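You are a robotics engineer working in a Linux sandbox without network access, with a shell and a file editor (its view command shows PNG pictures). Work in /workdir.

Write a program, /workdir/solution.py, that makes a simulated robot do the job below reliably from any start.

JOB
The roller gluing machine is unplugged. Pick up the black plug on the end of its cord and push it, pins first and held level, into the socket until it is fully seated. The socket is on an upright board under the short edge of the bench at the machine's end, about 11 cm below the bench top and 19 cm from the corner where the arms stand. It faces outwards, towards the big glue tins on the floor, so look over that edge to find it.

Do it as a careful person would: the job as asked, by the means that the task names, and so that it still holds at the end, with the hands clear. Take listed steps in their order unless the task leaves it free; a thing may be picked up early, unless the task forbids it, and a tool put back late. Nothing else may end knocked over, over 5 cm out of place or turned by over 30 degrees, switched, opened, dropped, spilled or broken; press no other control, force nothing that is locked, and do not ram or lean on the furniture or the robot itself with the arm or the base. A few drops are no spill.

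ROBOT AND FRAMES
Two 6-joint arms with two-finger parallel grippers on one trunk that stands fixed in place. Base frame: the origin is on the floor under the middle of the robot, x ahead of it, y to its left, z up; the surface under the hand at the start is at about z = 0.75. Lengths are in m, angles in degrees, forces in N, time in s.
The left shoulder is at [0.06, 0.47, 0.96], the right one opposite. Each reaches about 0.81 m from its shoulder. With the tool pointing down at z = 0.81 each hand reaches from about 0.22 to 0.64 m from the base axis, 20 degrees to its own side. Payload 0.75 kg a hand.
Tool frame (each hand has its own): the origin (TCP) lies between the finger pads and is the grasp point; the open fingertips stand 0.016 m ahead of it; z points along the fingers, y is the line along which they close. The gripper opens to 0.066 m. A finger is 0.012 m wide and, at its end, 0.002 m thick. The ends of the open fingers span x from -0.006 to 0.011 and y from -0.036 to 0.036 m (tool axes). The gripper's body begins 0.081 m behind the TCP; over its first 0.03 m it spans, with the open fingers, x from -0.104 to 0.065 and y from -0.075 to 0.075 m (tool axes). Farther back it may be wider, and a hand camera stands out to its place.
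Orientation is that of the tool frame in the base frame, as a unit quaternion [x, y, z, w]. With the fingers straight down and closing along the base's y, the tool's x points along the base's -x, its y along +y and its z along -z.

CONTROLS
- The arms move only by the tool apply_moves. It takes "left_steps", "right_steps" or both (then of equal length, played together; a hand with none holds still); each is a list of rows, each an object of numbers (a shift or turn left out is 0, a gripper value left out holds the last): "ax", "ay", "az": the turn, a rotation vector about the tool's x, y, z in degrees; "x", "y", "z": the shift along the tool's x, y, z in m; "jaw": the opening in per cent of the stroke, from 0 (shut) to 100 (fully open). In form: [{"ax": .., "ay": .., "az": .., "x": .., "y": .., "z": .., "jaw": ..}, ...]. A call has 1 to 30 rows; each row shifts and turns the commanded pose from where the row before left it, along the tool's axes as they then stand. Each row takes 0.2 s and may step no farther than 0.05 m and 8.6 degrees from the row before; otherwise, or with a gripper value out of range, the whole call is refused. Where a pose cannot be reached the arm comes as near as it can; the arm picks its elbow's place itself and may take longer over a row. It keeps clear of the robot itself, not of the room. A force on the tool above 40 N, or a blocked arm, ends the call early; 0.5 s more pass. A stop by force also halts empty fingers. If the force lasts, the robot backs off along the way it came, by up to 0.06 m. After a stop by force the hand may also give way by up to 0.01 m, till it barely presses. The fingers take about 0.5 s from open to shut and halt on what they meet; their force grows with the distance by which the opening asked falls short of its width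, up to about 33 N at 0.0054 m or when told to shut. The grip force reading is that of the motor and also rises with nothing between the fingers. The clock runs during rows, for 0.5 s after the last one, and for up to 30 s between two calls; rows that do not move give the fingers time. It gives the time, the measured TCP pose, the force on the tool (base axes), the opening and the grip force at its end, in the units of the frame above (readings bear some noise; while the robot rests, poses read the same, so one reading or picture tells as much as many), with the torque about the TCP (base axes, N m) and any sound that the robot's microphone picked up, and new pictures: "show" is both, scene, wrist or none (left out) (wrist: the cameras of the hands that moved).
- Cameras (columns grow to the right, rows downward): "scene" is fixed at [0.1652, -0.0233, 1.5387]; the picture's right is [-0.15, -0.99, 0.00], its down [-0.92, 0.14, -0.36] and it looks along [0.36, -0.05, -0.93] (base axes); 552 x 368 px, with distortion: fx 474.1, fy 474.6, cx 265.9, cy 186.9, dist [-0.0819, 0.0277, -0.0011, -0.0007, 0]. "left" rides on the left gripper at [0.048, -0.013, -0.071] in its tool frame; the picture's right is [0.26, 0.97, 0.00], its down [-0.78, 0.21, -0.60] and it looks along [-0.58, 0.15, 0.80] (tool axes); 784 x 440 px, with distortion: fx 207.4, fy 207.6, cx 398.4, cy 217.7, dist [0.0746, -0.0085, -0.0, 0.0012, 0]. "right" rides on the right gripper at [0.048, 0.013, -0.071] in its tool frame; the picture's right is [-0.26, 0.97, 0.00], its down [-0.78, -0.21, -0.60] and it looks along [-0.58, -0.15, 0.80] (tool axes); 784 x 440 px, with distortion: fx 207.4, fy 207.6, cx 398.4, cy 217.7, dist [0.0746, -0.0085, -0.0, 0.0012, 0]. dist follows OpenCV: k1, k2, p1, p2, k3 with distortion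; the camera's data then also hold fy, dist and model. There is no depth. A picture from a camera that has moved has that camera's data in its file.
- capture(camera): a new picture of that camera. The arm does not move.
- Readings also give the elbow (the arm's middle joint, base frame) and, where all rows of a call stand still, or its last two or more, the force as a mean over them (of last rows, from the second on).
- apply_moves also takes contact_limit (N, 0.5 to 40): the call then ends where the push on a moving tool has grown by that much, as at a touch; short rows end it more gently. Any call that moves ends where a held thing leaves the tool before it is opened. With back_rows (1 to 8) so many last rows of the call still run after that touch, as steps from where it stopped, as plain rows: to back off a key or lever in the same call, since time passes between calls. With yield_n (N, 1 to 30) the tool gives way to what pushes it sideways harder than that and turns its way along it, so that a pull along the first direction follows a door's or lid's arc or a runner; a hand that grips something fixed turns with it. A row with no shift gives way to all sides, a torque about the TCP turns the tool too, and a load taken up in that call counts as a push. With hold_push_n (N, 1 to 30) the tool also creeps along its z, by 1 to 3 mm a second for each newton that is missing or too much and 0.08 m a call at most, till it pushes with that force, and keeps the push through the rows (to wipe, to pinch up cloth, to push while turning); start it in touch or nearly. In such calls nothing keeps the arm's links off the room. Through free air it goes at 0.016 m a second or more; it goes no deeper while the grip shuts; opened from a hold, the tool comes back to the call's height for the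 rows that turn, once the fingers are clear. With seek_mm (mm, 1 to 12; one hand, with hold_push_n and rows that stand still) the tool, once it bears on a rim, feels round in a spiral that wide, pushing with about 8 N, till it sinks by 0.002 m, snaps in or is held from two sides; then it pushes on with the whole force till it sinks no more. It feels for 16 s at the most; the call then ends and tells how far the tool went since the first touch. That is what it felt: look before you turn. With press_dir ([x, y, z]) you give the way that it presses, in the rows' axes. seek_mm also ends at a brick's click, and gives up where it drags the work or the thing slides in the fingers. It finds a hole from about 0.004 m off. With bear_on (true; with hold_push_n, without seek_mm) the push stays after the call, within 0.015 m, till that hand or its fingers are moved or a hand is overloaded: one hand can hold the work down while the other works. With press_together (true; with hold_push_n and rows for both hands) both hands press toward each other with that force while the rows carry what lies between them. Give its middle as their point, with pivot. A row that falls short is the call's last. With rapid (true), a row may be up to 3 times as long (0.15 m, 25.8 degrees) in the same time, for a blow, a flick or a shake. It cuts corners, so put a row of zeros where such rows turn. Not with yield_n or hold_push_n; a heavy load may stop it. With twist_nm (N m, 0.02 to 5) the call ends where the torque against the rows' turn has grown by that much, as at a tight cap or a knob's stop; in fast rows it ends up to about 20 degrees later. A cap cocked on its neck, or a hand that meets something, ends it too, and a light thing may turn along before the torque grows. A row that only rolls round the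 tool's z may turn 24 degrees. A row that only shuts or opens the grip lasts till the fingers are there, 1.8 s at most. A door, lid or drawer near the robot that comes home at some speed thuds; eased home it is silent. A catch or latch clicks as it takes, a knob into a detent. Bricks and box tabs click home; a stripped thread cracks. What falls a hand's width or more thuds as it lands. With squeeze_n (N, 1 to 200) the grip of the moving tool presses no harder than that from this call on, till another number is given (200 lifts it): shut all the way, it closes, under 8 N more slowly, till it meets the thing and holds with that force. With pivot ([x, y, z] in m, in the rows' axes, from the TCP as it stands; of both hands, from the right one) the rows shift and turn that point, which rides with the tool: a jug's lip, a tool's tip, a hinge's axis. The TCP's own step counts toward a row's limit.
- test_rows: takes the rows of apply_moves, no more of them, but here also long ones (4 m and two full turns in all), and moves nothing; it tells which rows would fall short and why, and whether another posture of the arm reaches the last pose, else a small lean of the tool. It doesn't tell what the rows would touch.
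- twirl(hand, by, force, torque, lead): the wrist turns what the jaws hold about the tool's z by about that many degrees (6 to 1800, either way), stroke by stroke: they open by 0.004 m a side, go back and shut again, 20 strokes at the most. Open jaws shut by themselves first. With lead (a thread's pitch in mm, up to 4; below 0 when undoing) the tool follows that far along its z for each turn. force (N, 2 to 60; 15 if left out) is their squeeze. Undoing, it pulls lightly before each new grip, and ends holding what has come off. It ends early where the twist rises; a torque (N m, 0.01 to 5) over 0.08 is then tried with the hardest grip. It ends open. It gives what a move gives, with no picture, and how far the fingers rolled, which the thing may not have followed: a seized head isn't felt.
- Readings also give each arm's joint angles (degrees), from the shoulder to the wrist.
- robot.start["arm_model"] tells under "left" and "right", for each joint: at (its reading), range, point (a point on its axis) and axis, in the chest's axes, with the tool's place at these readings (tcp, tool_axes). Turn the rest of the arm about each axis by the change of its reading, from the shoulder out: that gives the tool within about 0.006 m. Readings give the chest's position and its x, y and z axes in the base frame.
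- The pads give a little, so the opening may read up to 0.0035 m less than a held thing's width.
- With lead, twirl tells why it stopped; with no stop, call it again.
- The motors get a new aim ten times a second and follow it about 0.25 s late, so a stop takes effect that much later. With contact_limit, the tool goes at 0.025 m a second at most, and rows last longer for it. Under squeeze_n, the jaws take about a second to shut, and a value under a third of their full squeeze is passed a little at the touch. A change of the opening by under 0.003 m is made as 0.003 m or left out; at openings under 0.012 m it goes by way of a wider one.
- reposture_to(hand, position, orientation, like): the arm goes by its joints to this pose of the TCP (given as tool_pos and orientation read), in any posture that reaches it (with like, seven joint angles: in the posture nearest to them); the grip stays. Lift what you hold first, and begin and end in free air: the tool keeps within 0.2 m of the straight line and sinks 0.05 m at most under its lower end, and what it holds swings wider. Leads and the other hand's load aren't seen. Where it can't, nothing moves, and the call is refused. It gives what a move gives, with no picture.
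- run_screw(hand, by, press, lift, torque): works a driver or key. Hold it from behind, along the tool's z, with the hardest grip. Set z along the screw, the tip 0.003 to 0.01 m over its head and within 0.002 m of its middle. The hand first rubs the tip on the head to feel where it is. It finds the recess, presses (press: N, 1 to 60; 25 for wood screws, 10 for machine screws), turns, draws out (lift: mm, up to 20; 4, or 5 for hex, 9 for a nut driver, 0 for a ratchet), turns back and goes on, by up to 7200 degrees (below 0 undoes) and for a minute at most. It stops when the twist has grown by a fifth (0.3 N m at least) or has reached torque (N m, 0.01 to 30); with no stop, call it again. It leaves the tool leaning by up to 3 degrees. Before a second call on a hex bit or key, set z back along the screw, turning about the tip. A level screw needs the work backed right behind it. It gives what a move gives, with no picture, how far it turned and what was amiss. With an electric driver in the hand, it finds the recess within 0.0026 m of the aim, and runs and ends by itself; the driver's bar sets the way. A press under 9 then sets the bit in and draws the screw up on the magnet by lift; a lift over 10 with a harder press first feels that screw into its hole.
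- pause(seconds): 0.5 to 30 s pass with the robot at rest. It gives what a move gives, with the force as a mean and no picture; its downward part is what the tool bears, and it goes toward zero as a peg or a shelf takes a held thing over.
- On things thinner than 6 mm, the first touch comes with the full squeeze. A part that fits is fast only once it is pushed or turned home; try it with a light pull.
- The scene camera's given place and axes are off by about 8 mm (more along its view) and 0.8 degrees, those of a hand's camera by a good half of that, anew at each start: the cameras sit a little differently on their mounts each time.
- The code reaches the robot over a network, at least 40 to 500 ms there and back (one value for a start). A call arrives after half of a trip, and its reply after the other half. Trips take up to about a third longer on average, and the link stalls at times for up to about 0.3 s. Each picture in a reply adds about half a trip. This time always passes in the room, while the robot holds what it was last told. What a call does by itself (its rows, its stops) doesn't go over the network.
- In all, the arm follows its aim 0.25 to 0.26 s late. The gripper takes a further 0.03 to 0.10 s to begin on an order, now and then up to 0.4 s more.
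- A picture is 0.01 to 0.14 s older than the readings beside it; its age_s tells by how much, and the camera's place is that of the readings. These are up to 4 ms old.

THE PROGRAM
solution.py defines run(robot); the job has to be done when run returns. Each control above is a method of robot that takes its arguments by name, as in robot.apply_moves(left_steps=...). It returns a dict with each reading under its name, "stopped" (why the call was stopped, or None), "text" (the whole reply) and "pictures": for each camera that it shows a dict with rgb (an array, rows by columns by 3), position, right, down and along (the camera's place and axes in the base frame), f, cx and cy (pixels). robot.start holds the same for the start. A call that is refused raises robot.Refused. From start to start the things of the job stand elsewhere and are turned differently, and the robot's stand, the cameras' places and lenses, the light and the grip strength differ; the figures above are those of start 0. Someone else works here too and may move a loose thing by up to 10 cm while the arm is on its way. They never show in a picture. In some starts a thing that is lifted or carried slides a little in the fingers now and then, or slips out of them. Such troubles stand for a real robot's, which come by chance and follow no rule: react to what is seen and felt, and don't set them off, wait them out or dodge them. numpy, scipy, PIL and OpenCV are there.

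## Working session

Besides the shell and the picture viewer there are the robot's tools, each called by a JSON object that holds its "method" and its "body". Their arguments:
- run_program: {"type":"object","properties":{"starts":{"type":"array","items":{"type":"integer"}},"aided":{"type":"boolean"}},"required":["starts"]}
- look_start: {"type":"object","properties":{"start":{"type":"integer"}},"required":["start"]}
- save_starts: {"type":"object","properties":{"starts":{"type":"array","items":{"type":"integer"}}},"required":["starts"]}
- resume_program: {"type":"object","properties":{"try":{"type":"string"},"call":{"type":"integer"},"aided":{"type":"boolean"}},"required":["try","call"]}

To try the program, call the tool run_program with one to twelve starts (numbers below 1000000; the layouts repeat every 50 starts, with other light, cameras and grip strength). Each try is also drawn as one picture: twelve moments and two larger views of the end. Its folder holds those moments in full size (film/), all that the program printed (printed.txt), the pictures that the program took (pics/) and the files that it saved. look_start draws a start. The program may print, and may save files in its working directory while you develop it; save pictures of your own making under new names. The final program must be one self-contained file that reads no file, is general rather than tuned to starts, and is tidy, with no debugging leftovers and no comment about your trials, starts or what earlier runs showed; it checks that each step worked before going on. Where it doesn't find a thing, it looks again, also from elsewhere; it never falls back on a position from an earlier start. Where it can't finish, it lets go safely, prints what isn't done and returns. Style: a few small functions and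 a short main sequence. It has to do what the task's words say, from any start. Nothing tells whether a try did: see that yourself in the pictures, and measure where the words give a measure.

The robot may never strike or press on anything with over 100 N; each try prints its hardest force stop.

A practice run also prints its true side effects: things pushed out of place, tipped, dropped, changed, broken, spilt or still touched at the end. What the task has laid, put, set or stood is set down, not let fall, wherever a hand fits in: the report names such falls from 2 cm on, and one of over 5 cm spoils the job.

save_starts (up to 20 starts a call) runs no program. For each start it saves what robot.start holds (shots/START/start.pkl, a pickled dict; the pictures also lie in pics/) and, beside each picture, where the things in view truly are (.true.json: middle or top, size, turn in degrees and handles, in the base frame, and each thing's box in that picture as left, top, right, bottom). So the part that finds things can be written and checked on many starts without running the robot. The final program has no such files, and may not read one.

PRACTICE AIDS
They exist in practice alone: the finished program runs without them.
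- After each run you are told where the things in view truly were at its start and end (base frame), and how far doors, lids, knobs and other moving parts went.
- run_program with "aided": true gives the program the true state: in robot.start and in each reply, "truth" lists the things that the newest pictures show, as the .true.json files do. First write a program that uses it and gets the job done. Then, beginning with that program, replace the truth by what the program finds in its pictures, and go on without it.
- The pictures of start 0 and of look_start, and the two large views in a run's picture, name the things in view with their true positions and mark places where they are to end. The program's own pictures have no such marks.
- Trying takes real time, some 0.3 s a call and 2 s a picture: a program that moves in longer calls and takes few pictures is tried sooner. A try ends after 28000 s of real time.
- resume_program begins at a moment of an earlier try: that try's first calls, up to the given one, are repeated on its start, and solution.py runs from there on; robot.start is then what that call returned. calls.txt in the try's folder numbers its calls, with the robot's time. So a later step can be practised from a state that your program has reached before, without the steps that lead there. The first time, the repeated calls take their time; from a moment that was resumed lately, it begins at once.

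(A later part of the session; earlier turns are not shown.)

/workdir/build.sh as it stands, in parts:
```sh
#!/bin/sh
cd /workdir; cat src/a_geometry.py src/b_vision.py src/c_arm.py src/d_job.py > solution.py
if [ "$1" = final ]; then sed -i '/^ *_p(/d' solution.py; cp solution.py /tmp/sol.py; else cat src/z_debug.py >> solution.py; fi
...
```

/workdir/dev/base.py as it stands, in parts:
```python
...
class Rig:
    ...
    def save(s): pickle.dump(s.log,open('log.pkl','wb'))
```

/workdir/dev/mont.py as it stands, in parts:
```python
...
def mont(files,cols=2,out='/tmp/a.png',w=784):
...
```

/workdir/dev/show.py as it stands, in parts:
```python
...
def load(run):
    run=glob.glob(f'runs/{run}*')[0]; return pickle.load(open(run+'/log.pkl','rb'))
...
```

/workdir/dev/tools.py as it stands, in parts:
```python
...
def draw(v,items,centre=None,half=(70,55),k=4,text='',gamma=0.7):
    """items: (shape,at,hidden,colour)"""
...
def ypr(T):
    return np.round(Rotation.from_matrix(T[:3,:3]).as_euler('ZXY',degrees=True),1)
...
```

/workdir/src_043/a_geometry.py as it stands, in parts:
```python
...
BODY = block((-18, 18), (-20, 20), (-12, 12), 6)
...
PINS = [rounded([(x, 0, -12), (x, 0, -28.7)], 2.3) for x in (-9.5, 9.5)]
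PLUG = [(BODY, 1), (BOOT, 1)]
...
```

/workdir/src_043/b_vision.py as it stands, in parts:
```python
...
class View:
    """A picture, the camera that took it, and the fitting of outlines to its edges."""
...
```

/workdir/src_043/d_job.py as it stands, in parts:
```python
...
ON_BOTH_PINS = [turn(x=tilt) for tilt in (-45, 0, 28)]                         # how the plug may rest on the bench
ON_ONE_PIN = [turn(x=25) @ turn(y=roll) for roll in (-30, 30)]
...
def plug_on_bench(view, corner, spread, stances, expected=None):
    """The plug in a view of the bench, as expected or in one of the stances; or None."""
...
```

View /tmp/a.png

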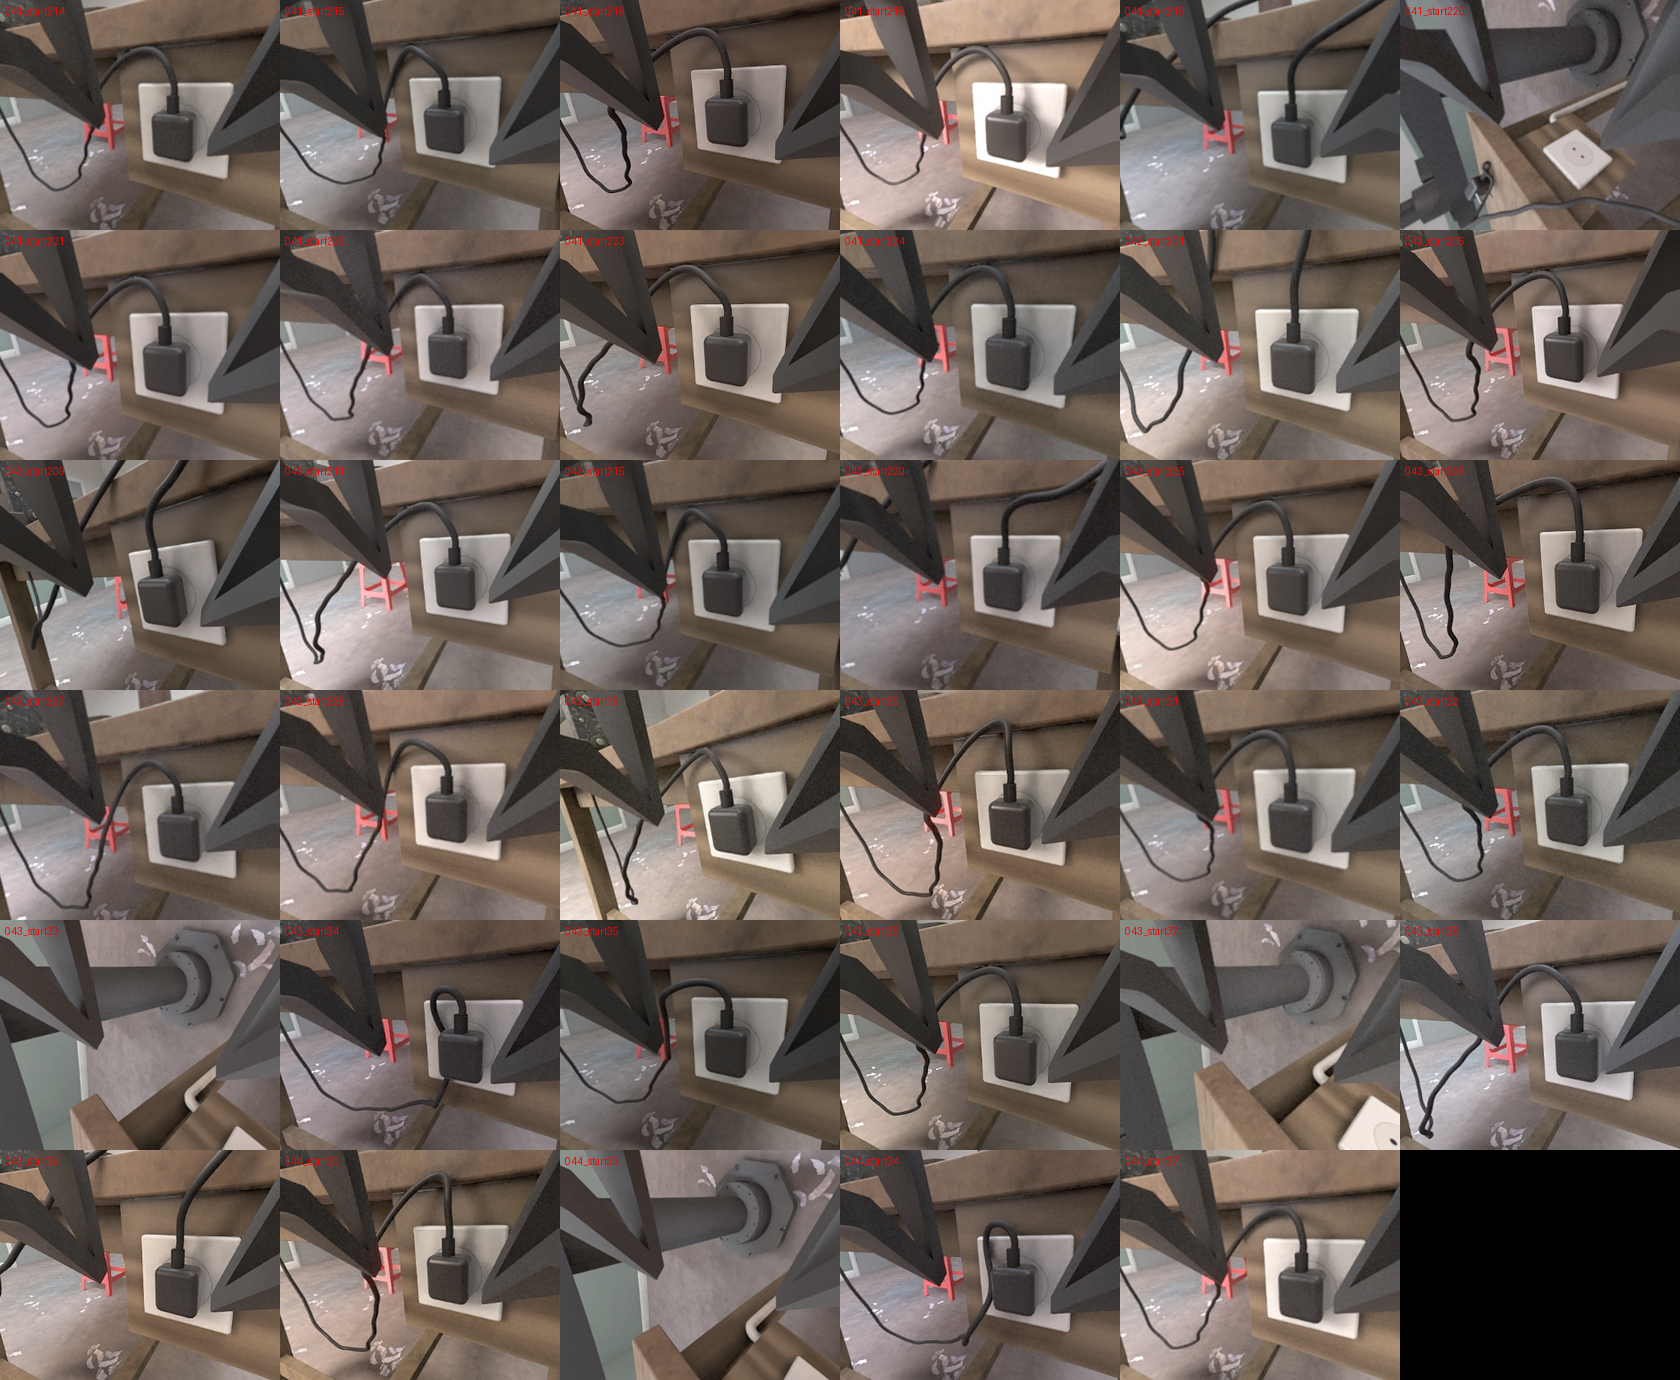

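```bash
cd /workdir && ls runs/043_start37/pics/*right.png runs/043_start33/pics/*right.png runs/044_start33/pics/*right.png | tr '\n' ' '; cat runs/043_start37/printed.txt runs/043_start33/printed.txt runs/044_start33/printed.txt; grep -E "plug [01]\.|TROUBLE|^grip" runs/044_start33/debug.txt | cut -c1-230 | head -60; cat dev/show.py
```

```text
runs/043_start33/pics/000_right.png runs/043_start33/pics/007_right.png runs/043_start33/pics/011_right.png runs/043_start33/pics/013_right.png runs/043_start33/pics/039_right.png runs/043_start33/pics/042_right.png runs/043_start33/pics/044_right.png runs/043_start33/pics/064_right.png runs/043_start33/pics/067_right.png runs/043_start33/pics/069_right.png runs/043_start33/pics/088_right.png runs/043_start33/pics/090_right.png runs/043_start33/pics/093_right.png runs/043_start33/pics/097_right.png runs/043_start33/pics/099_right.png runs/043_start33/pics/128_right.png runs/043_start33/pics/130_right.png runs/043_start33/pics/133_right.png runs/043_start33/pics/136_right.png runs/043_start33/pics/153_right.png runs/043_start33/pics/155_right.png runs/043_start33/pics/157_right.png runs/043_start33/pics/161_right.png runs/043_start37/pics/000_right.png runs/043_start37/pics/007_right.png runs/043_start37/pics/012_right.png runs/043_start37/pics/014_right.png runs/043_start37/pics/046_right.png runs/043_start37/pics/067_right.png runs/043_start37/pics/086_right.png runs/043_start37/pics/104_right.png runs/043_start37/pics/122_right.png runs/044_start33/pics/000_right.png runs/044_start33/pics/007_right.png runs/044_start33/pics/011_right.png runs/044_start33/pics/013_right.png runs/044_start33/pics/038_right.png runs/044_start33/pics/041_right.png runs/044_start33/pics/045_right.png runs/044_start33/pics/047_right.png runs/044_start33/pics/080_right.png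 runs/044_start33/pics/083_right.png runs/044_start33/pics/085_right.png runs/044_start33/pics/088_right.png runs/044_start33/pics/106_right.png runs/044_start33/pics/108_right.png runs/044_start33/pics/111_right.png runs/044_start33/pics/114_right.png runs/044_start33/pics/132_right.png runs/044_start33/pics/134_right.png runs/044_start33/pics/137_right.png runs/044_start33/pics/140_right.png runs/044_start33/pics/157_right.png runs/044_start33/pics/159_right.png runs/044_start33/pics/161_right.png runs/044_start33/pics/166_right.png Once more: the plug left the right hand.
Once more: the plug is out of reach.
Once more: the plug is out of reach.
Once more: the plug is out of reach.
Once more: the plug is out of reach.
The plug is not seated: the plug is out of reach.
Once more: the plug left the right hand.
Once more: the plug is out of reach.
Once more: the plug is out of reach.
Once more: the plug had to be stood up first.
Once more: the plug is not where it should be.
The plug is not seated: the plug is not where it should be.
Once more: the plug left the right hand.
Once more: the plug had to be stood up first.
Once more: the plug was not found.
Once more: the plug is not where it should be.
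Once more: the plug is not where it should be.
The plug is not seated: the plug is not where it should be.
c4 t8 #4 fetch_and_start>find_plug>plug_on_bench plug 0.72 at [408.9 -65.4 778.6] [175.7   7.4   1.1] d [  0.2   1.3   3.6  -1.2  11.4 175.4] (0.2s) T[407. -79. 771.] y175.0 t4
c6 t13 #6 fetch_and_start>find_plug>plug_on_bench plug 0.81 at [408.3 -77.7 782.3] [171.4   2.9  -0.6] d [-10.4  -6.9   7.3   1.2   4.3 171.3] (2.0s) T[407. -79. 771.] y175.0 t4
c6 t13 #7 fetch_and_start>find_plug>plug_on_bench plug 0.81 at [408.2 -77.7 782.5] [171.1   3.7  -1. ] d [-0.3 12.7  2.3 -3.7 -2.5 -4.6] (0.3s) T[407. -79. 771.] y175.0 t4
grip [-3.3  9.2  9.1] [ 0.2 -0.5 -0.8] [ 37.3  40.7  86.7  37.6  48.9 -70.7] [ 31.5  47.1  66.1  32.9  61.8 -88.2] True
c9 t21 #9 fetch_and_start>pick_up>hover>follow plug 0.86 at [406.  -78.2 780.4] [172.1   3.7  -0.7] d [ 2.1  0.7 -2.1  0.   0.3  1. ] (0.3s) T[407. -79. 771.] y175.0 t4
c11 t24 #11 fetch_and_start>pick_up>hover>follow plug 0.79 at [406.2 -77.9 780.5] [172.2   4.2  -0.2] d [-0.2 -0.3  0.1  0.5  0.5  0.1] (0.1s) T[407. -79. 771.] y175.0 t4
TROUBLE the plug left the right hand
c28 t56 #16 fetch_and_start>find_plug>plug_on_bench plug 0.74 at [429.4   8.1 775.8] [177.6  39.5   1.1] d [  0.5   5.    0.8  -0.3  60.2 167.6] (0.2s) T[426. -12. 766.] y179.0 t45
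c30 t62 #18 fetch_and_start>find_plug>plug_on_bench plug 0.47 at [429.7  -2.3 772.7] [-165.5   30.2    1.9] d [  10.8    4.6   -2.3    8.2  -42.7 -159.6] (2.5s) T[426. -12. 766.] y179.0 t45
c30 t62 #19 fetch_and_start>find_plug>plug_on_bench plug 0.55 at [ 661.4 -193.6  781.8] [44.  29.3 25.2] d [-37.6  21.3   6.8  18.   34.7  48.7] (0.4s) T[426. -12. 766.] y179.0 t45
c30 t62 #20 fetch_and_start>find_plug>plug_on_bench plug 0.45 at [422.7  -4.6 783.3] [-10.8 -41.3  -8.8] d [ -6.2 -14.8  -2.4  -2.3  -2.2  -6.2] (0.1s) T[426. -12. 766.] y179.0 t45
c32 t68 #22 fetch_and_start>find_plug>plug_on_bench plug 0.66 at [434.5  -4.9 778.6] [ -8.9 -41.6  -3.8] d [  5.5 -11.7  -6.1  -2.3   1.5  -4.8] (0.1s) T[426. -12. 766.] y179.0 t45
grip [ 0.  -5.2  7.4] [ 0.   0.7 -0.7] [ 51.5  60.6  42.5  -0.7  72.5 -32.1] [  31.    38.1  100.4  103.4   32.9 -129.7] False
c35 t74 #24 fetch_and_start>pick_up>hover>follow plug 0.64 at [426.3  -2.2 771.6] [ -3.8 -44.6   0.8] d [-8.7  5.7 -3.7 -3.   1.1  3.8] (0.2s) T[426. -12. 766.] y179.0 t45
c35 t74 #25 fetch_and_start>pick_up>hover>follow plug 0.65 at [426.3  -2.3 771.9] [ -3.4 -45.3   1.3] d [-8.8  5.4 -3.6 -3.6  1.3  4.1] (2.4s) T[426. -12. 766.] y179.0 t45
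c37 t78 #27 fetch_and_start>pick_up>hover>follow plug 0.69 at [426.2  -2.9 772.4] [ -5.7 -44.2  -0.7] d [-0.1 -1.1  0.1  0.4 -0.2 -1.4] (0.1s) T[426. -12. 766.] y179.0 t45
TROUBLE the plug had to be stood up first
c61 t125 #32 fetch_and_start>find_plug>plug_on_bench plug 0.66 at [527.4 -82.2 773.6] [165.4   3.7  -0.2] d [  2.2  -0.9  -1.4   1.    5.3 165.3] (0.2s) T[514. -92. 769.] y179.0 t65
c63 t130 #34 fetch_and_start>find_plug>plug_on_bench plug 0.47 at [ 498.9 -104.3  799.7] [145.4  23.8  28.7] d [-14.3  -3.   24.7 -27.   41.3 144.8] (2.3s) T[514. -92. 769.] y179.0 t65
c63 t130 #35 fetch_and_start>find_plug>plug_on_bench plug 0.41 at [521.3 -92.7 767.7] [159.2   9.2  12.3] d [ 3.3 11.3 -6.7  6.1 11.9 -5.5] (0.1s) T[514. -92. 769.] y179.0 t65
c65 t135 #37 fetch_and_start>find_plug>plug_on_bench plug 0.44 at [534.5 -91.8 761. ] [-169.4  -41.3   -7.3] d [  27.3   13.5  -14.   -15.5   58.1 -156.3] (1.6s) T[514. -92. 769.] y179.0 t65
c65 t135 #38 fetch_and_start>find_plug>plug_on_bench plug 0.36 at [527.5 -80.8 737.5] [162.4   2.7  -1.5] d [  0.1  -3.7 -36.   -1.1  -1.4  -3. ] (0.1s) T[514. -92. 769.] y179.0 t65
c67 t139 #40 fetch_and_start>find_plug>plug_on_bench plug 0.54 at [ 523.7 -101.2  761.5] [-179.8   33.6    1.1] d [   6.5   10.1  -13.5    1.7  -51.8 -171.9] (0.6s) T[514. -92. 769.] y179.0 t65
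c67 t139 #41 fetch_and_start>find_plug>plug_on_bench plug 0.40 at [518.2 -93.3 761. ] [166.8   6.5  -1.5] d [  6.1  12.2 -13.5   2.8  -1.2   1.3] (0.1s) T[514. -92. 769.] y179.0 t65
c69 t143 #43 fetch_and_start>find_plug>plug_on_bench plug 0.60 at [ 664.9 -187.9  789.7] [96.7 31.   1.9] d [-26.3   9.4  14.7  21.7  27.5  94.5] (0.8s) T[514. -92. 769.] y179.0 t65
c69 t143 #44 fetch_and_start>find_plug>plug_on_bench plug 0.49 at [508.5 -95.3 787.6] [146.5  27.9  27.5] d [ -6.7  -0.   12.6 -24.3  46.2 145.9] (3.1s) T[514. -92. 769.] y179.0 t65
c69 t143 #45 fetch_and_start>find_plug>plug_on_bench plug 0.47 at [532.  -88.1 768.1] [166.2   3.    9.2] d [-5.9  4.2 -5.8 -0.7  9.5  0.7] (0.2s) T[514. -92. 769.] y179.0 t65
TROUBLE the plug was not found
c82 t172 #50 fetch_and_start>find_plug>plug_on_bench plug 0.67 at [527.4 -82.2 774. ] [165.3   4.   -0.2] d [  2.4  -1.1  -1.    1.1   5.8 165.2] (0.1s) T[514. -92. 769.] y179.0 t65
c84 t177 #52 fetch_and_start>find_plug>plug_on_bench plug 0.49 at [ 497.6 -104.4  800.5] [144.9  24.2  28.9] d [-15.4  -3.2  25.5 -26.9  42.  144.3] (2.3s) T[514. -92. 769.] y179.0 t65
c84 t177 #53 fetch_and_start>find_plug>plug_on_bench plug 0.41 at [523.  -92.2 765. ] [159.8   8.2  12.8] d [ 1.7 10.1 -9.7  4.7 12.4 -4.9] (0.1s) T[514. -92. 769.] y179.0 t65
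c86 t182 #55 fetch_and_start>find_plug>plug_on_bench plug 0.44 at [508.6 -90.3 767.8] [-114.2  -50.8    3.7] d [   1.7   14.8   -7.2  -29.2   52.6 -107. ] (1.5s) T[514. -92. 769.] y179.0 t65
c86 t182 #56 fetch_and_start>find_plug>plug_on_bench plug 0.33 at [527.5 -80.4 738. ] [164.9   2.4  -3.1] d [  0.2  -4.3 -35.7  -1.7  -2.9  -0.3] (0.1s) T[514. -92. 769.] y179.0 t65
c88 t186 #58 fetch_and_start>find_plug>plug_on_bench plug 0.63 at [530.8 -99.3 774.7] [-138.6  -41.6    2. ] d [  13.9   11.8   -0.3  -16.6   50.8 -131.7] (0.7s) T[514. -92. 769.] y179.0 t65
c88 t186 #59 fetch_and_start>find_plug>plug_on_bench plug 0.39 at [526.2 -89.7 755.9] [167.4   5.8   0.4] d [ -0.8   6.3 -18.5   1.7   0.8   2.1] (0.1s) T[514. -92. 769.] y179.0 t65
grip [3.3 7.  9.7] [-0.2  0.  -1. ] [23.8 64.3 48.1 46.4 72.  60.8] [ 41.3  54.5  46.3   0.   79.2 116.3] True
c91 t194 #61 fetch_and_start>pick_up>hover>follow plug 0.27 at [523.4 -91.9 758.3] [-139.3  -41.5    2. ] d [  1.4   3.1 -19.2   0.1   0.4  -0.5] (0.1s) T[514. -92. 769.] y179.0 t65
c91 t194 #62 fetch_and_start>pick_up>hover>follow plug 0.45 at [520.6 -95.8 779.5] [-100.1  -53.8   30.3] d [  5.5 -10.2  -2.5 -18.3  -0.8  21.4] (0.9s) T[514. -92. 769.] y179.0 t65
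TROUBLE the plug is not where it should be
c104 t221 #67 fetch_and_start>find_plug>plug_on_bench plug 0.66 at [527.4 -82.2 773.6] [165.3   3.4  -0.3] d [  2.9  -0.9  -1.4   1.1   4.9 165.2] (0.1s) T[514. -92. 769.] y179.0 t65
c106 t226 #69 fetch_and_start>find_plug>plug_on_bench plug 0.51 at [ 499.  -104.4  798.7] [146.   23.   28.6] d [-15.6  -5.1  23.7 -27.6  40.3 145.4] (2.4s) T[514. -92. 769.] y179.0 t65
c106 t226 #70 fetch_and_start>find_plug>plug_on_bench plug 0.41 at [521.6 -92.8 767.2] [159.1   8.6  12.4] d [ 3.  11.3 -7.1  5.7 12.1 -5.6] (0.1s) T[514. -92. 769.] y179.0 t65
c108 t230 #72 fetch_and_start>find_plug>plug_on_bench plug 0.42 at [548.5 -88.6 732.7] [96.4 26.9 34.1] d [ 42.   16.7 -42.3  -8.7  47.9  99.4] (1.4s) T[514. -92. 769.] y179.0 t65
c108 t230 #73 fetch_and_start>find_plug>plug_on_bench plug 0.38 at [538.2 -76.6 724.4] [163.6   4.5  -1.5] d [ -9.3 -11.1 -48.6   1.   -1.3  -1.7] (0.1s) T[514. -92. 769.] y179.0 t65
c110 t235 #75 fetch_and_start>find_plug>plug_on_bench plug 0.61 at [ 526.7 -101.2  777.3] [-139.1  -42.2    1.6] d [  10.2   10.     2.3  -17.1   51.4 -131.8] (0.6s) T[514. -92. 769.] y179.0 t65
c110 t235 #76 fetch_and_start>find_plug>plug_on_bench plug 0.39 at [539.8 -83.5 743.5] [166.2  12.6   1.1] d [-12.5  -3.7 -29.9   9.1   1.5   0.9] (0.1s) T[514. -92. 769.] y179.0 t65
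grip [3.3 7.  9.7] [-0.2  0.  -1. ] [23.6 63.  50.5 46.9 71.6 60.3] [ 41.3  54.5  46.3   0.   79.2 116.3] True
c113 t243 #78 fetch_and_start>pick_up>hover>follow plug 0.27 at [522.9 -91.7 756.2] [-139.1  -42.1    1.3] d [ -2.7   7.  -22.3   0.   -0.3  -0. ] (0.1s) T[514. -92. 769.] y179.0 t65
c113 t243 #79 fetch_and_start>pick_up>hover>follow plug 0.45 at [520.8 -96.1 779.1] [-100.8  -52.3   31.4] d [  1.2  -7.   -3.9 -16.6   1.1  21.9] (1.0s) T[514. -92. 769.] y179.0 t65
TROUBLE the plug is not where it should be
c126 t269 #84 fetch_and_start>find_plug>plug_on_bench plug 0.65 at [527.4 -82.2 773.7] [165.3   3.5  -0.2] d [  2.7   0.5  -1.3   1.    5.  165.3] (0.1s) T[514. -92. 769.] y179.0 t65
c128 t274 #86 fetch_and_start>find_plug>plug_on_bench plug 0.50 at [ 498.7 -104.6  799.6] [145.7  23.3  28.7] d [-14.1  -3.9  24.6 -27.4  40.7 145. ] (2.5s) T[514. -92. 769.] y179.0 t65
c128 t274 #87 fetch_and_start>find_plug>plug_on_bench plug 0.44 at [518.2 -93.9 772.3] [155.8  11.8   9.9] d [ 5.9 13.6 -2.2  9.   8.8 -8.8] (0.1s) T[514. -92. 769.] y179.0 t65
c130 t279 #89 fetch_and_start>find_plug>plug_on_bench plug 0.44 at [522.6 -95.8 768.5] [176.4 -40.3  -2.1] d [ 13.9   8.9  -6.5   1.1 -61.1 166.4] (1.5s) T[514. -92. 769.] y179.0 t65
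c130 t279 #90 fetch_and_start>find_plug>plug_on_bench plug 0.38 at [530.9 -79.5 734.2] [161.1   4.9  -1.4] d [ -2.8  -5.8 -39.2   1.3  -1.5  -4.3] (0.1s) T[514. -92. 769.] y179.0 t65
c132 t283 #92 fetch_and_start>find_plug>plug_on_bench plug 0.61 at [ 524.3 -103.2  779.1] [-140.2  -41.9    0.2] d [   9.5    9.5    4.1  -18.2   50.7 -132.4] (0.7s) T[514. -92. 769.] y179.0 t65
c132 t283 #93 fetch_and_start>find_plug>plug_on_bench plug 0.39 at [528.3 -89.8 754. ] [168.1   6.8   1.5] d [ -2.8   5.9 -20.1   3.2   2.    2.8] (0.1s) T[514. -92. 769.] y179.0 t65
grip [1.7 7.  9.9] [-0.1  0.  -1. ] [24.1 69.3 36.3 42.4 82.8 67.8] [ 41.3  54.5  46.3   0.   79.2 116.3] True
c136 t293 #95 fetch_and_start>pick_up>hover>follow plug 0.28 at [524.3 -92.9 759. ] [-140.5  -41.8    0.1] d [ -6.6   7.6 -20.2   0.1   0.1  -0.2] (0.1s) T[514. -92. 769.] y179.0 t65
c136 t293 #96 fetch_and_start>pick_up>hover>follow plug 0.44 at [521.7 -96.5 778.2] [-100.2  -53.4   29.9] d [ -2.4  -4.5  -5.2 -17.5  -0.5  22.9] (1.0s) T[514. -92. 769.] y179.0 t65
exec(open('dev/tools.py').read())
def load(run):
    run=glob.glob(f'runs/{run}*')[0]; return pickle.load(open(run+'/log.pkl','rb'))
def view(e):
    v=View(e['picture'],e['place']); v.hidden=np.unpackbits(e['hidden'])[:v.grey.size].reshape(v.grey.shape); return v
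def tile(e,label,W=390,r=None):
    v=view(e); far=np.linalg.norm(e['at'][:3,3]-v.place[:3,3]); r=r or {'plug':0.05,'socket':0.075,'tips':0.06}[e['name']]
    h=r/far*v.lens[0,0]; items=[(e['shape'],e['at'],(0,255,0))]
    if e['name']=='plug': items.append(([(p,1) for p in PINS]+[(BODY,None)],e['at'],(0,0,255)))
    return draw(v,items,half=(h,h*0.8),k=W/2/h,text=f"{label} {e['who'].split('>')[0]} {e['score']:.2f}")
if __name__=='__main__':
    I=[]
    for a in sys.argv[2:]:
        run,_,sel=a.partition(':'); L=load(run)
        idx=[i for i,e in enumerate(L) if (not sel and e['name']!='tips') or any(s and (s==str(i) or s==str(i-len(L)) or (not s.lstrip('-').isdigit() and s in e['who'] and e['name']!='tips')) for s in sel.split(','))]
        I+=[tile(L[i],f'{run[-3:]}#{i}',1950//int(sys.argv[1])) for i in idx]
    mont(I,int(sys.argv[1]),w=1950//int(sys.argv[1]))
```

```bash
cd /workdir && cat dev/tools.py; python dev/show.py 4 044_start33:6,9,18,22,24,27,34,37,40,44,61,32
```

```text
import glob,json,pickle,sys
exec(open('src/a_geometry.py').read()); exec(open('src/b_vision.py').read())
sys.path.insert(0,'dev'); from mont import mont
np.set_printoptions(precision=4,suppress=True,linewidth=200)
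def tool(r,h): return pose(Rotation.from_quat(r[h+'_orientation']).as_matrix(),r[h+'_tool_pos'])
def truth(r,name='roller gluing machine plug'):
    for t in r.get('truth') or []:
        if t['name']==name: return t
def draw(v,items,centre=None,half=(70,55),k=4,text='',gamma=0.7):
    """items: (shape,at,hidden,colour)"""
    if centre is None: centre=v.pixels([items[0][1][:3,3]])[0]
    M=np.float32([[k,0,k*(half[0]-centre[0])],[0,k,k*(half[1]-centre[1])]])
    im=cv2.warpAffine(v.rgb[...,::-1],M,(int(2*half[0]*k),int(2*half[1]*k)),flags=cv2.INTER_CUBIC)
    im=np.ascontiguousarray((255*(np.clip(im,0,255)/255)**gamma).astype('u1'))
    for shape,at,col in items:
        P,n,s=v.outline(shape,at)
        if len(P):
            for u in v.pixels(carry(at,P))@M[:,:2].T+M[:,2]: cv2.circle(im,(int(round(u[0]*8)),int(round(u[1]*8))),6,col,-1,cv2.LINE_AA,3)
    cv2.putText(im,text,(4,14),0,0.45,(0,255,255),1); return im
def ypr(T):
    return np.round(Rotation.from_matrix(T[:3,:3]).as_euler('ZXY',degrees=True),1)
exec(open('src/c_arm.py').read())
```

View /tmp/a.png

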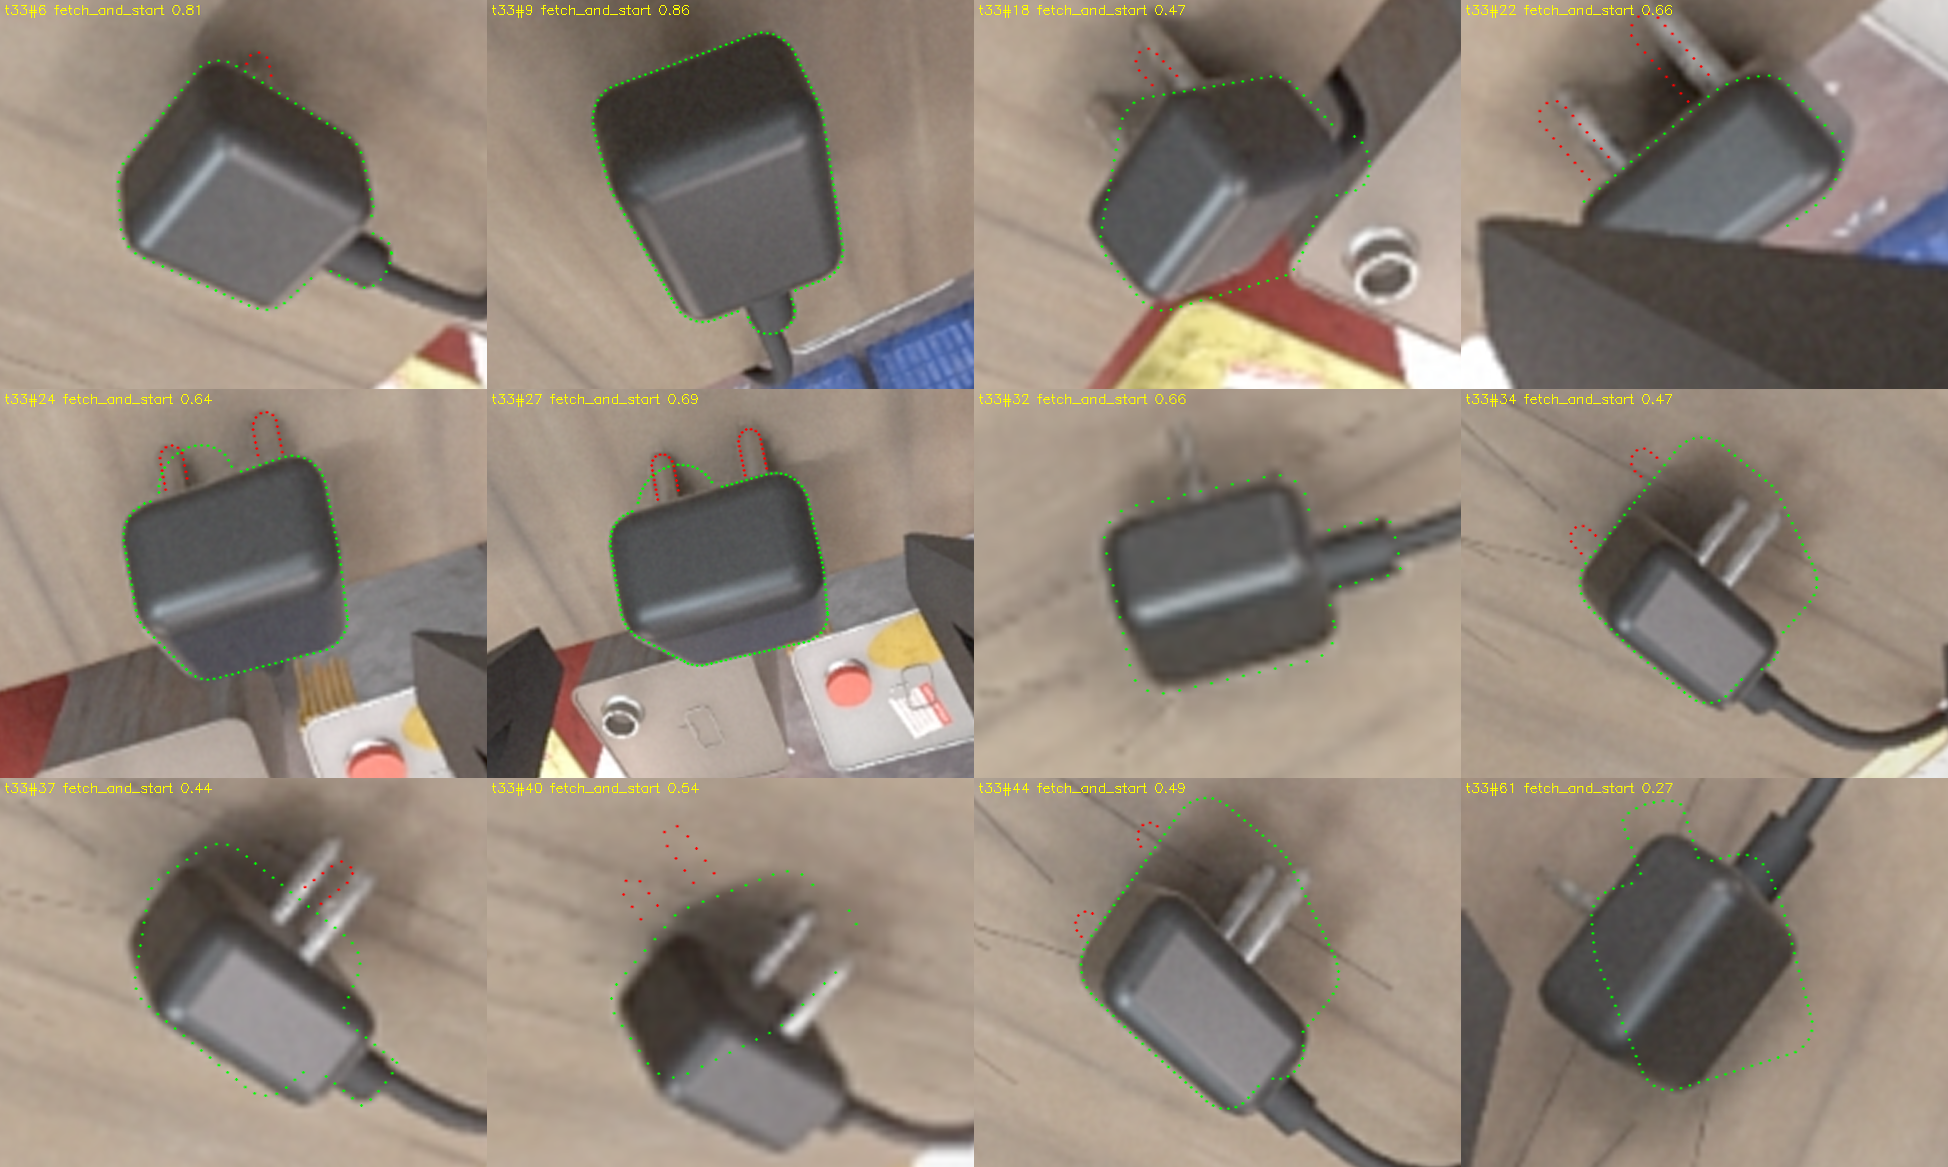

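```bash
cd /workdir && cat > dev/landed.py <<'E'
import glob,re,sys
for r in sorted(glob.glob('runs/0[2-9]*_start*')):
    try: L=open(r+'/debug.txt').read().split('\n')
    except: continue
    for i,l in enumerate(L):
        if l.startswith('TROUBLE'):
            nxt=[]
            for m in L[i+1:]:
                if m.startswith('TROUBLE'): break
                if 'hover' in m and ' plug ' in m and ' at ' in m: nxt.append(m)
            s=re.sub(r'.* plug ','',nxt[-1]) if nxt else ''
            s=re.sub(r' d \[.*s\)','',s)
            print(r[5:],l[8:45].ljust(38),s)
E
python dev/landed.py | awk '{k=$1$2$3$4$5; if(k!=p)print; p=k}' | tail -70; python - <<'E'
from PIL import Image
im=Image.new('RGB',(1568,880))
for k,f in enumerate(['043_start37/pics/046_right','043_start33/pics/039_right','043_start33/pics/128_right','043_start37/pics/014_right']):
    im.paste(Image.open(f'/workdir/runs/{f}.png'),(784*(k%2),440*(k//2)))
im.save('/tmp/a.png')
E
```

```text
027_start8 the plug had to be turned round first  
027_start8 the plug is not where it should be     
028_start23 the plug was not lifted                
028_start3 the plug had to be stood up first      
028_start3 the plug left the right hand           
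028_start3 the plug had to be stood up first      
028_start53 the plug had to be stood up first      
028_start58 the plug had to be stood up first      
028_start8 the plug had to be stood up first      
029_start19 the plug was not lifted                
030_start0 the pins did not go into the holes     
031_start0 the plug left the right hand           
031_start0 the plug was not lifted                
031_start24 the plug was not lifted                
031_start29 the boot was not gripped               
031_start9 the pins did not go into the holes     
032_start29 the plug is not where it should be     
032_start9 the plug was not carried               
032_start9 the plug is not where it should be     
032_start9 the plug was not found                 
032_start9 the plug is out of reach               
033_start29 the pins did not go into the holes     
033_start4 the right hand met something           
034_start109 the pins did not go into the holes     
034_start29 the plug left the right hand           
034_start29 the pins did not go into the holes     
034_start29 the plug was not gripped               
034_start3 the plug had to be stood up first      
034_start3 the plug was not lifted                
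034_start3 the plug had to be stood up first      
034_start3 the pins did not go into the holes     
035_start13 the plug left the right hand           
035_start13 the plug was not lifted                
035_start3 the plug left the right hand           
035_start3 the plug had to be stood up first      
035_start8 the plug had to be stood up first      
035_start8 the plug was not gripped               
036_start29 the pins did not go into the holes     0.86 at [ 439.1 -127.7  779.5] [-165.7   15.9   -0.1] T[ 441. -130.  771.] y-166.0 t16
036_start29 the plug left the right hand           
036_start29 the plug is out of reach               
036_start3 the plug had to be stood up first      0.77 at [431.1 -99.3 778.3] [-54.5  -1.    0.9] T[431. -95. 771.] y-58.0 t4
036_start4 the right hand met something           0.81 at [511.5 -58.9 782.5] [-130.    -6.2   -0. ] T[511. -56. 771.] y-125.0 t1
036_start4 the plug left the right hand           0.85 at [503.2 -63.6 786.7] [-142.5   -2.7   -1.3] T[501. -62. 771.] y-137.0 t3
036_start8 the plug had to be stood up first      0.82 at [ 439.2 -136.2  766. ] [-38.7  22.5  33.3] T[ 443. -122.  771.] y-29.0 t47
036_start9 the pins did not go into the holes     0.84 at [ 427.6 -149.1  778.2] [-159.7   19.2   47.6] T[ 436. -149.  771.] y-140.0 t52
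037_start129 the plug left the right hand           0.83 at [ 547.5 -202.4  780.6] [124.8  14.7   0.4] T[ 545. -204.  771.] y125.0 t16
037_start29 the pins did not go into the holes     0.46 at [ 679.  -187.9  797.9] [24.8 15.7 -2.1] T[ 442. -101.  771.] y173.0 t56
037_start29 the plug is not where it should be     
037_start29 the plug is out of reach               
038_start3 the plug had to be stood up first      0.80 at [428.5 -84.8 778. ] [-39.7   5.2  -0.3] T[429. -80. 771.] y-43.0 t12
039_start129 the plug is not where it should be     0.41 at [ 572.1 -240.8  773. ] [-97.6 -58.5 -31.4] T[ 557. -243.  771.] y115.0 t9
039_start79 the pins did not go into the holes     0.72 at [ 454.2 -111.9  777.8] [-143.5   19.5   -0.8] T[ 458. -115.  770.] y-145.0 t22
039_start79 the plug was not lifted                
039_start79 the plug is out of reach               
039_start79 the plug was not gripped               
039_start79 the plug is out of reach               
040_start204 the right hand met something           0.80 at [512.9 -60.8 782.9] [-130.4   -6.2    0.6] T[511. -56. 771.] y-125.0 t1
041_start219 the plug left the right hand           0.81 at [ 417.2 -113.7  779.7] [-108.9    5.5    1.5] 
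041_start220 the pins did not go into the holes     0.85 at [372.3 -77.5 782. ] [-121.7   25.9    0.7] 
041_start220 the plug sits askew in the left hand   0.66 at [361.7 -74.8 787. ] [-172.7   26.9   75.6] 
041_start220 the plug is not where it should be     0.31 at [ 523.3 -191.1  823. ] [-0.2 12.8 46. ] 
042_start211 the plug left the right hand           0.82 at [ 476.  -184.2  780.5] [70.2 24.2 -0.8] 
042_start227 the plug left the right hand           0.81 at [ 401.8 -158.   779.6] [73.9 25.4  0.1] 
042_start227 the plug was not lifted                0.82 at [ 410.9 -158.6  779.3] [73.1 26.1 -0.9] 
044_start30 the plug had to be stood up first      0.82 at [413.3 -84.  782.8] [-173.1   -6.1    0.4] T[412. -82. 771.] y-174.0 t4
044_start33 the plug left the right hand           0.69 at [426.2  -2.9 772.4] [ -5.7 -44.2  -0.7] T[426. -12. 766.] y179.0 t45
044_start33 the plug had to be stood up first      
044_start33 the plug was not found                 0.45 at [520.6 -95.8 779.5] [-100.1  -53.8   30.3] T[514. -92. 769.] y179.0 t65
044_start33 the plug is not where it should be     0.45 at [520.8 -96.1 779.1] [-100.8  -52.3   31.4] T[514. -92. 769.] y179.0 t65
044_start34 the plug had to be stood up first      0.68 at [407.4 -94.6 778.3] [-11.4  25.8 -11.7] T[411. -93. 770.] y-19.0 t31
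```

View /tmp/a.png

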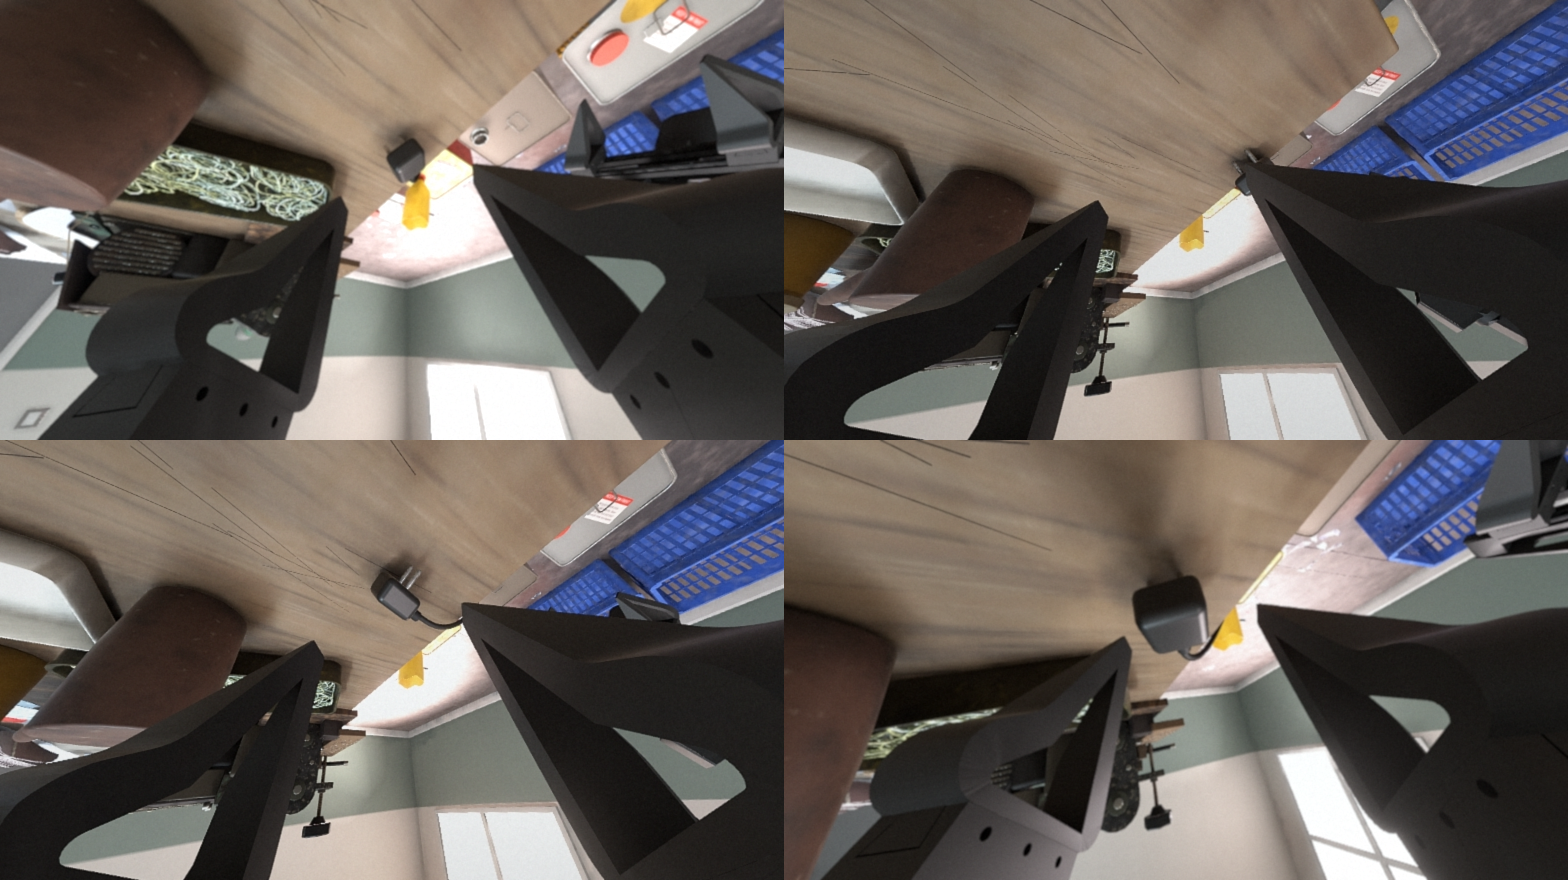

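```bash
cd /workdir && cat > dev/pic.py <<'E'
exec(open('dev/tools.py').read())
def _p(*a): pass
exec(open('src/d_job.py').read())
from PIL import Image
def pic(f):
    j=json.load(open(f.replace('.png','')+'.json')); j['rgb']=np.array(Image.open(f.replace('.png','')+'.png').convert('RGB')); return j
def tile(v,at,label='',W=390,r=0.05):
    far=np.linalg.norm(at[:3,3]-v.place[:3,3]); h=r/far*v.lens[0,0]
    return draw(v,[(PLUG,at,(0,255,0)),([(p,1) for p in PINS]+[(BODY,None)],at,(0,0,255))],half=(h,h*0.8),k=W/2/h,text=label)
E
cat > /tmp/t.py <<'E'
exec(open('dev/pic.py').read())
I=[]
for r,corner in (('043_start37',np.array([0.34,0.048])),('043_start33',np.array([0.29,-0.002]))):
    S=sorted(glob.glob(f'runs/{r}/pics/*scene.png'))[1:]; R=sorted(glob.glob(f'runs/{r}/pics/*right.png'))
    for s in S[:2]:
        v=View(pic(s)); seen=plug_on_bench(v,corner,0.008,ON_BOTH_PINS); print(s,None if seen is None else (seen[:3,3],ypr(seen)))
        if seen is not None: I.append(tile(v,seen,s[5:]))
        f=[x for x in R if x>s][0]; v=View(pic(f)); p=plug_on_bench(v,corner,0.025,ON_BOTH_PINS+ON_ONE_PIN,seen); print(f,None if p is None else (p[:3,3],ypr(p)))
        if p is not None: I.append(tile(v,p,f[5:]))
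mont(I,4,w=390)
E
python /tmp/t.py; ls shots | wc -l; ls shots | tr '\n' ' '
```

```text
runs/043_start37/pics/005_scene.png (array([ 0.572 , -0.0082,  0.7789]), array([119.6,  19.3,   1.7]))
runs/043_start37/pics/007_right.png (array([ 0.5812, -0.0024,  0.7784]), array([114.9,   4.8,  -5. ]))
runs/043_start37/pics/044_scene.png (array([0.587 , 0.0159, 0.7787]), array([136.9,   6.3,   2.5]))
runs/043_start37/pics/046_right.png (array([0.5975, 0.0274, 0.7729]), array([134. ,  19.8,  27.8]))
runs/043_start33/pics/005_scene.png (array([ 0.4089, -0.0654,  0.7785]), array([175.8,   7.7,   1.1]))
runs/043_start33/pics/007_right.png (array([ 0.4097, -0.0817,  0.7858]), array([171.5,   3.5,  -0.8]))
runs/043_start33/pics/037_scene.png None
runs/043_start33/pics/039_right.png None
30
0 1 10 11 12 13 14 15 16 17 18 19 2 20 21 22 23 24 25 26 27 28 29 3 4 5 6 7 8 9 
```

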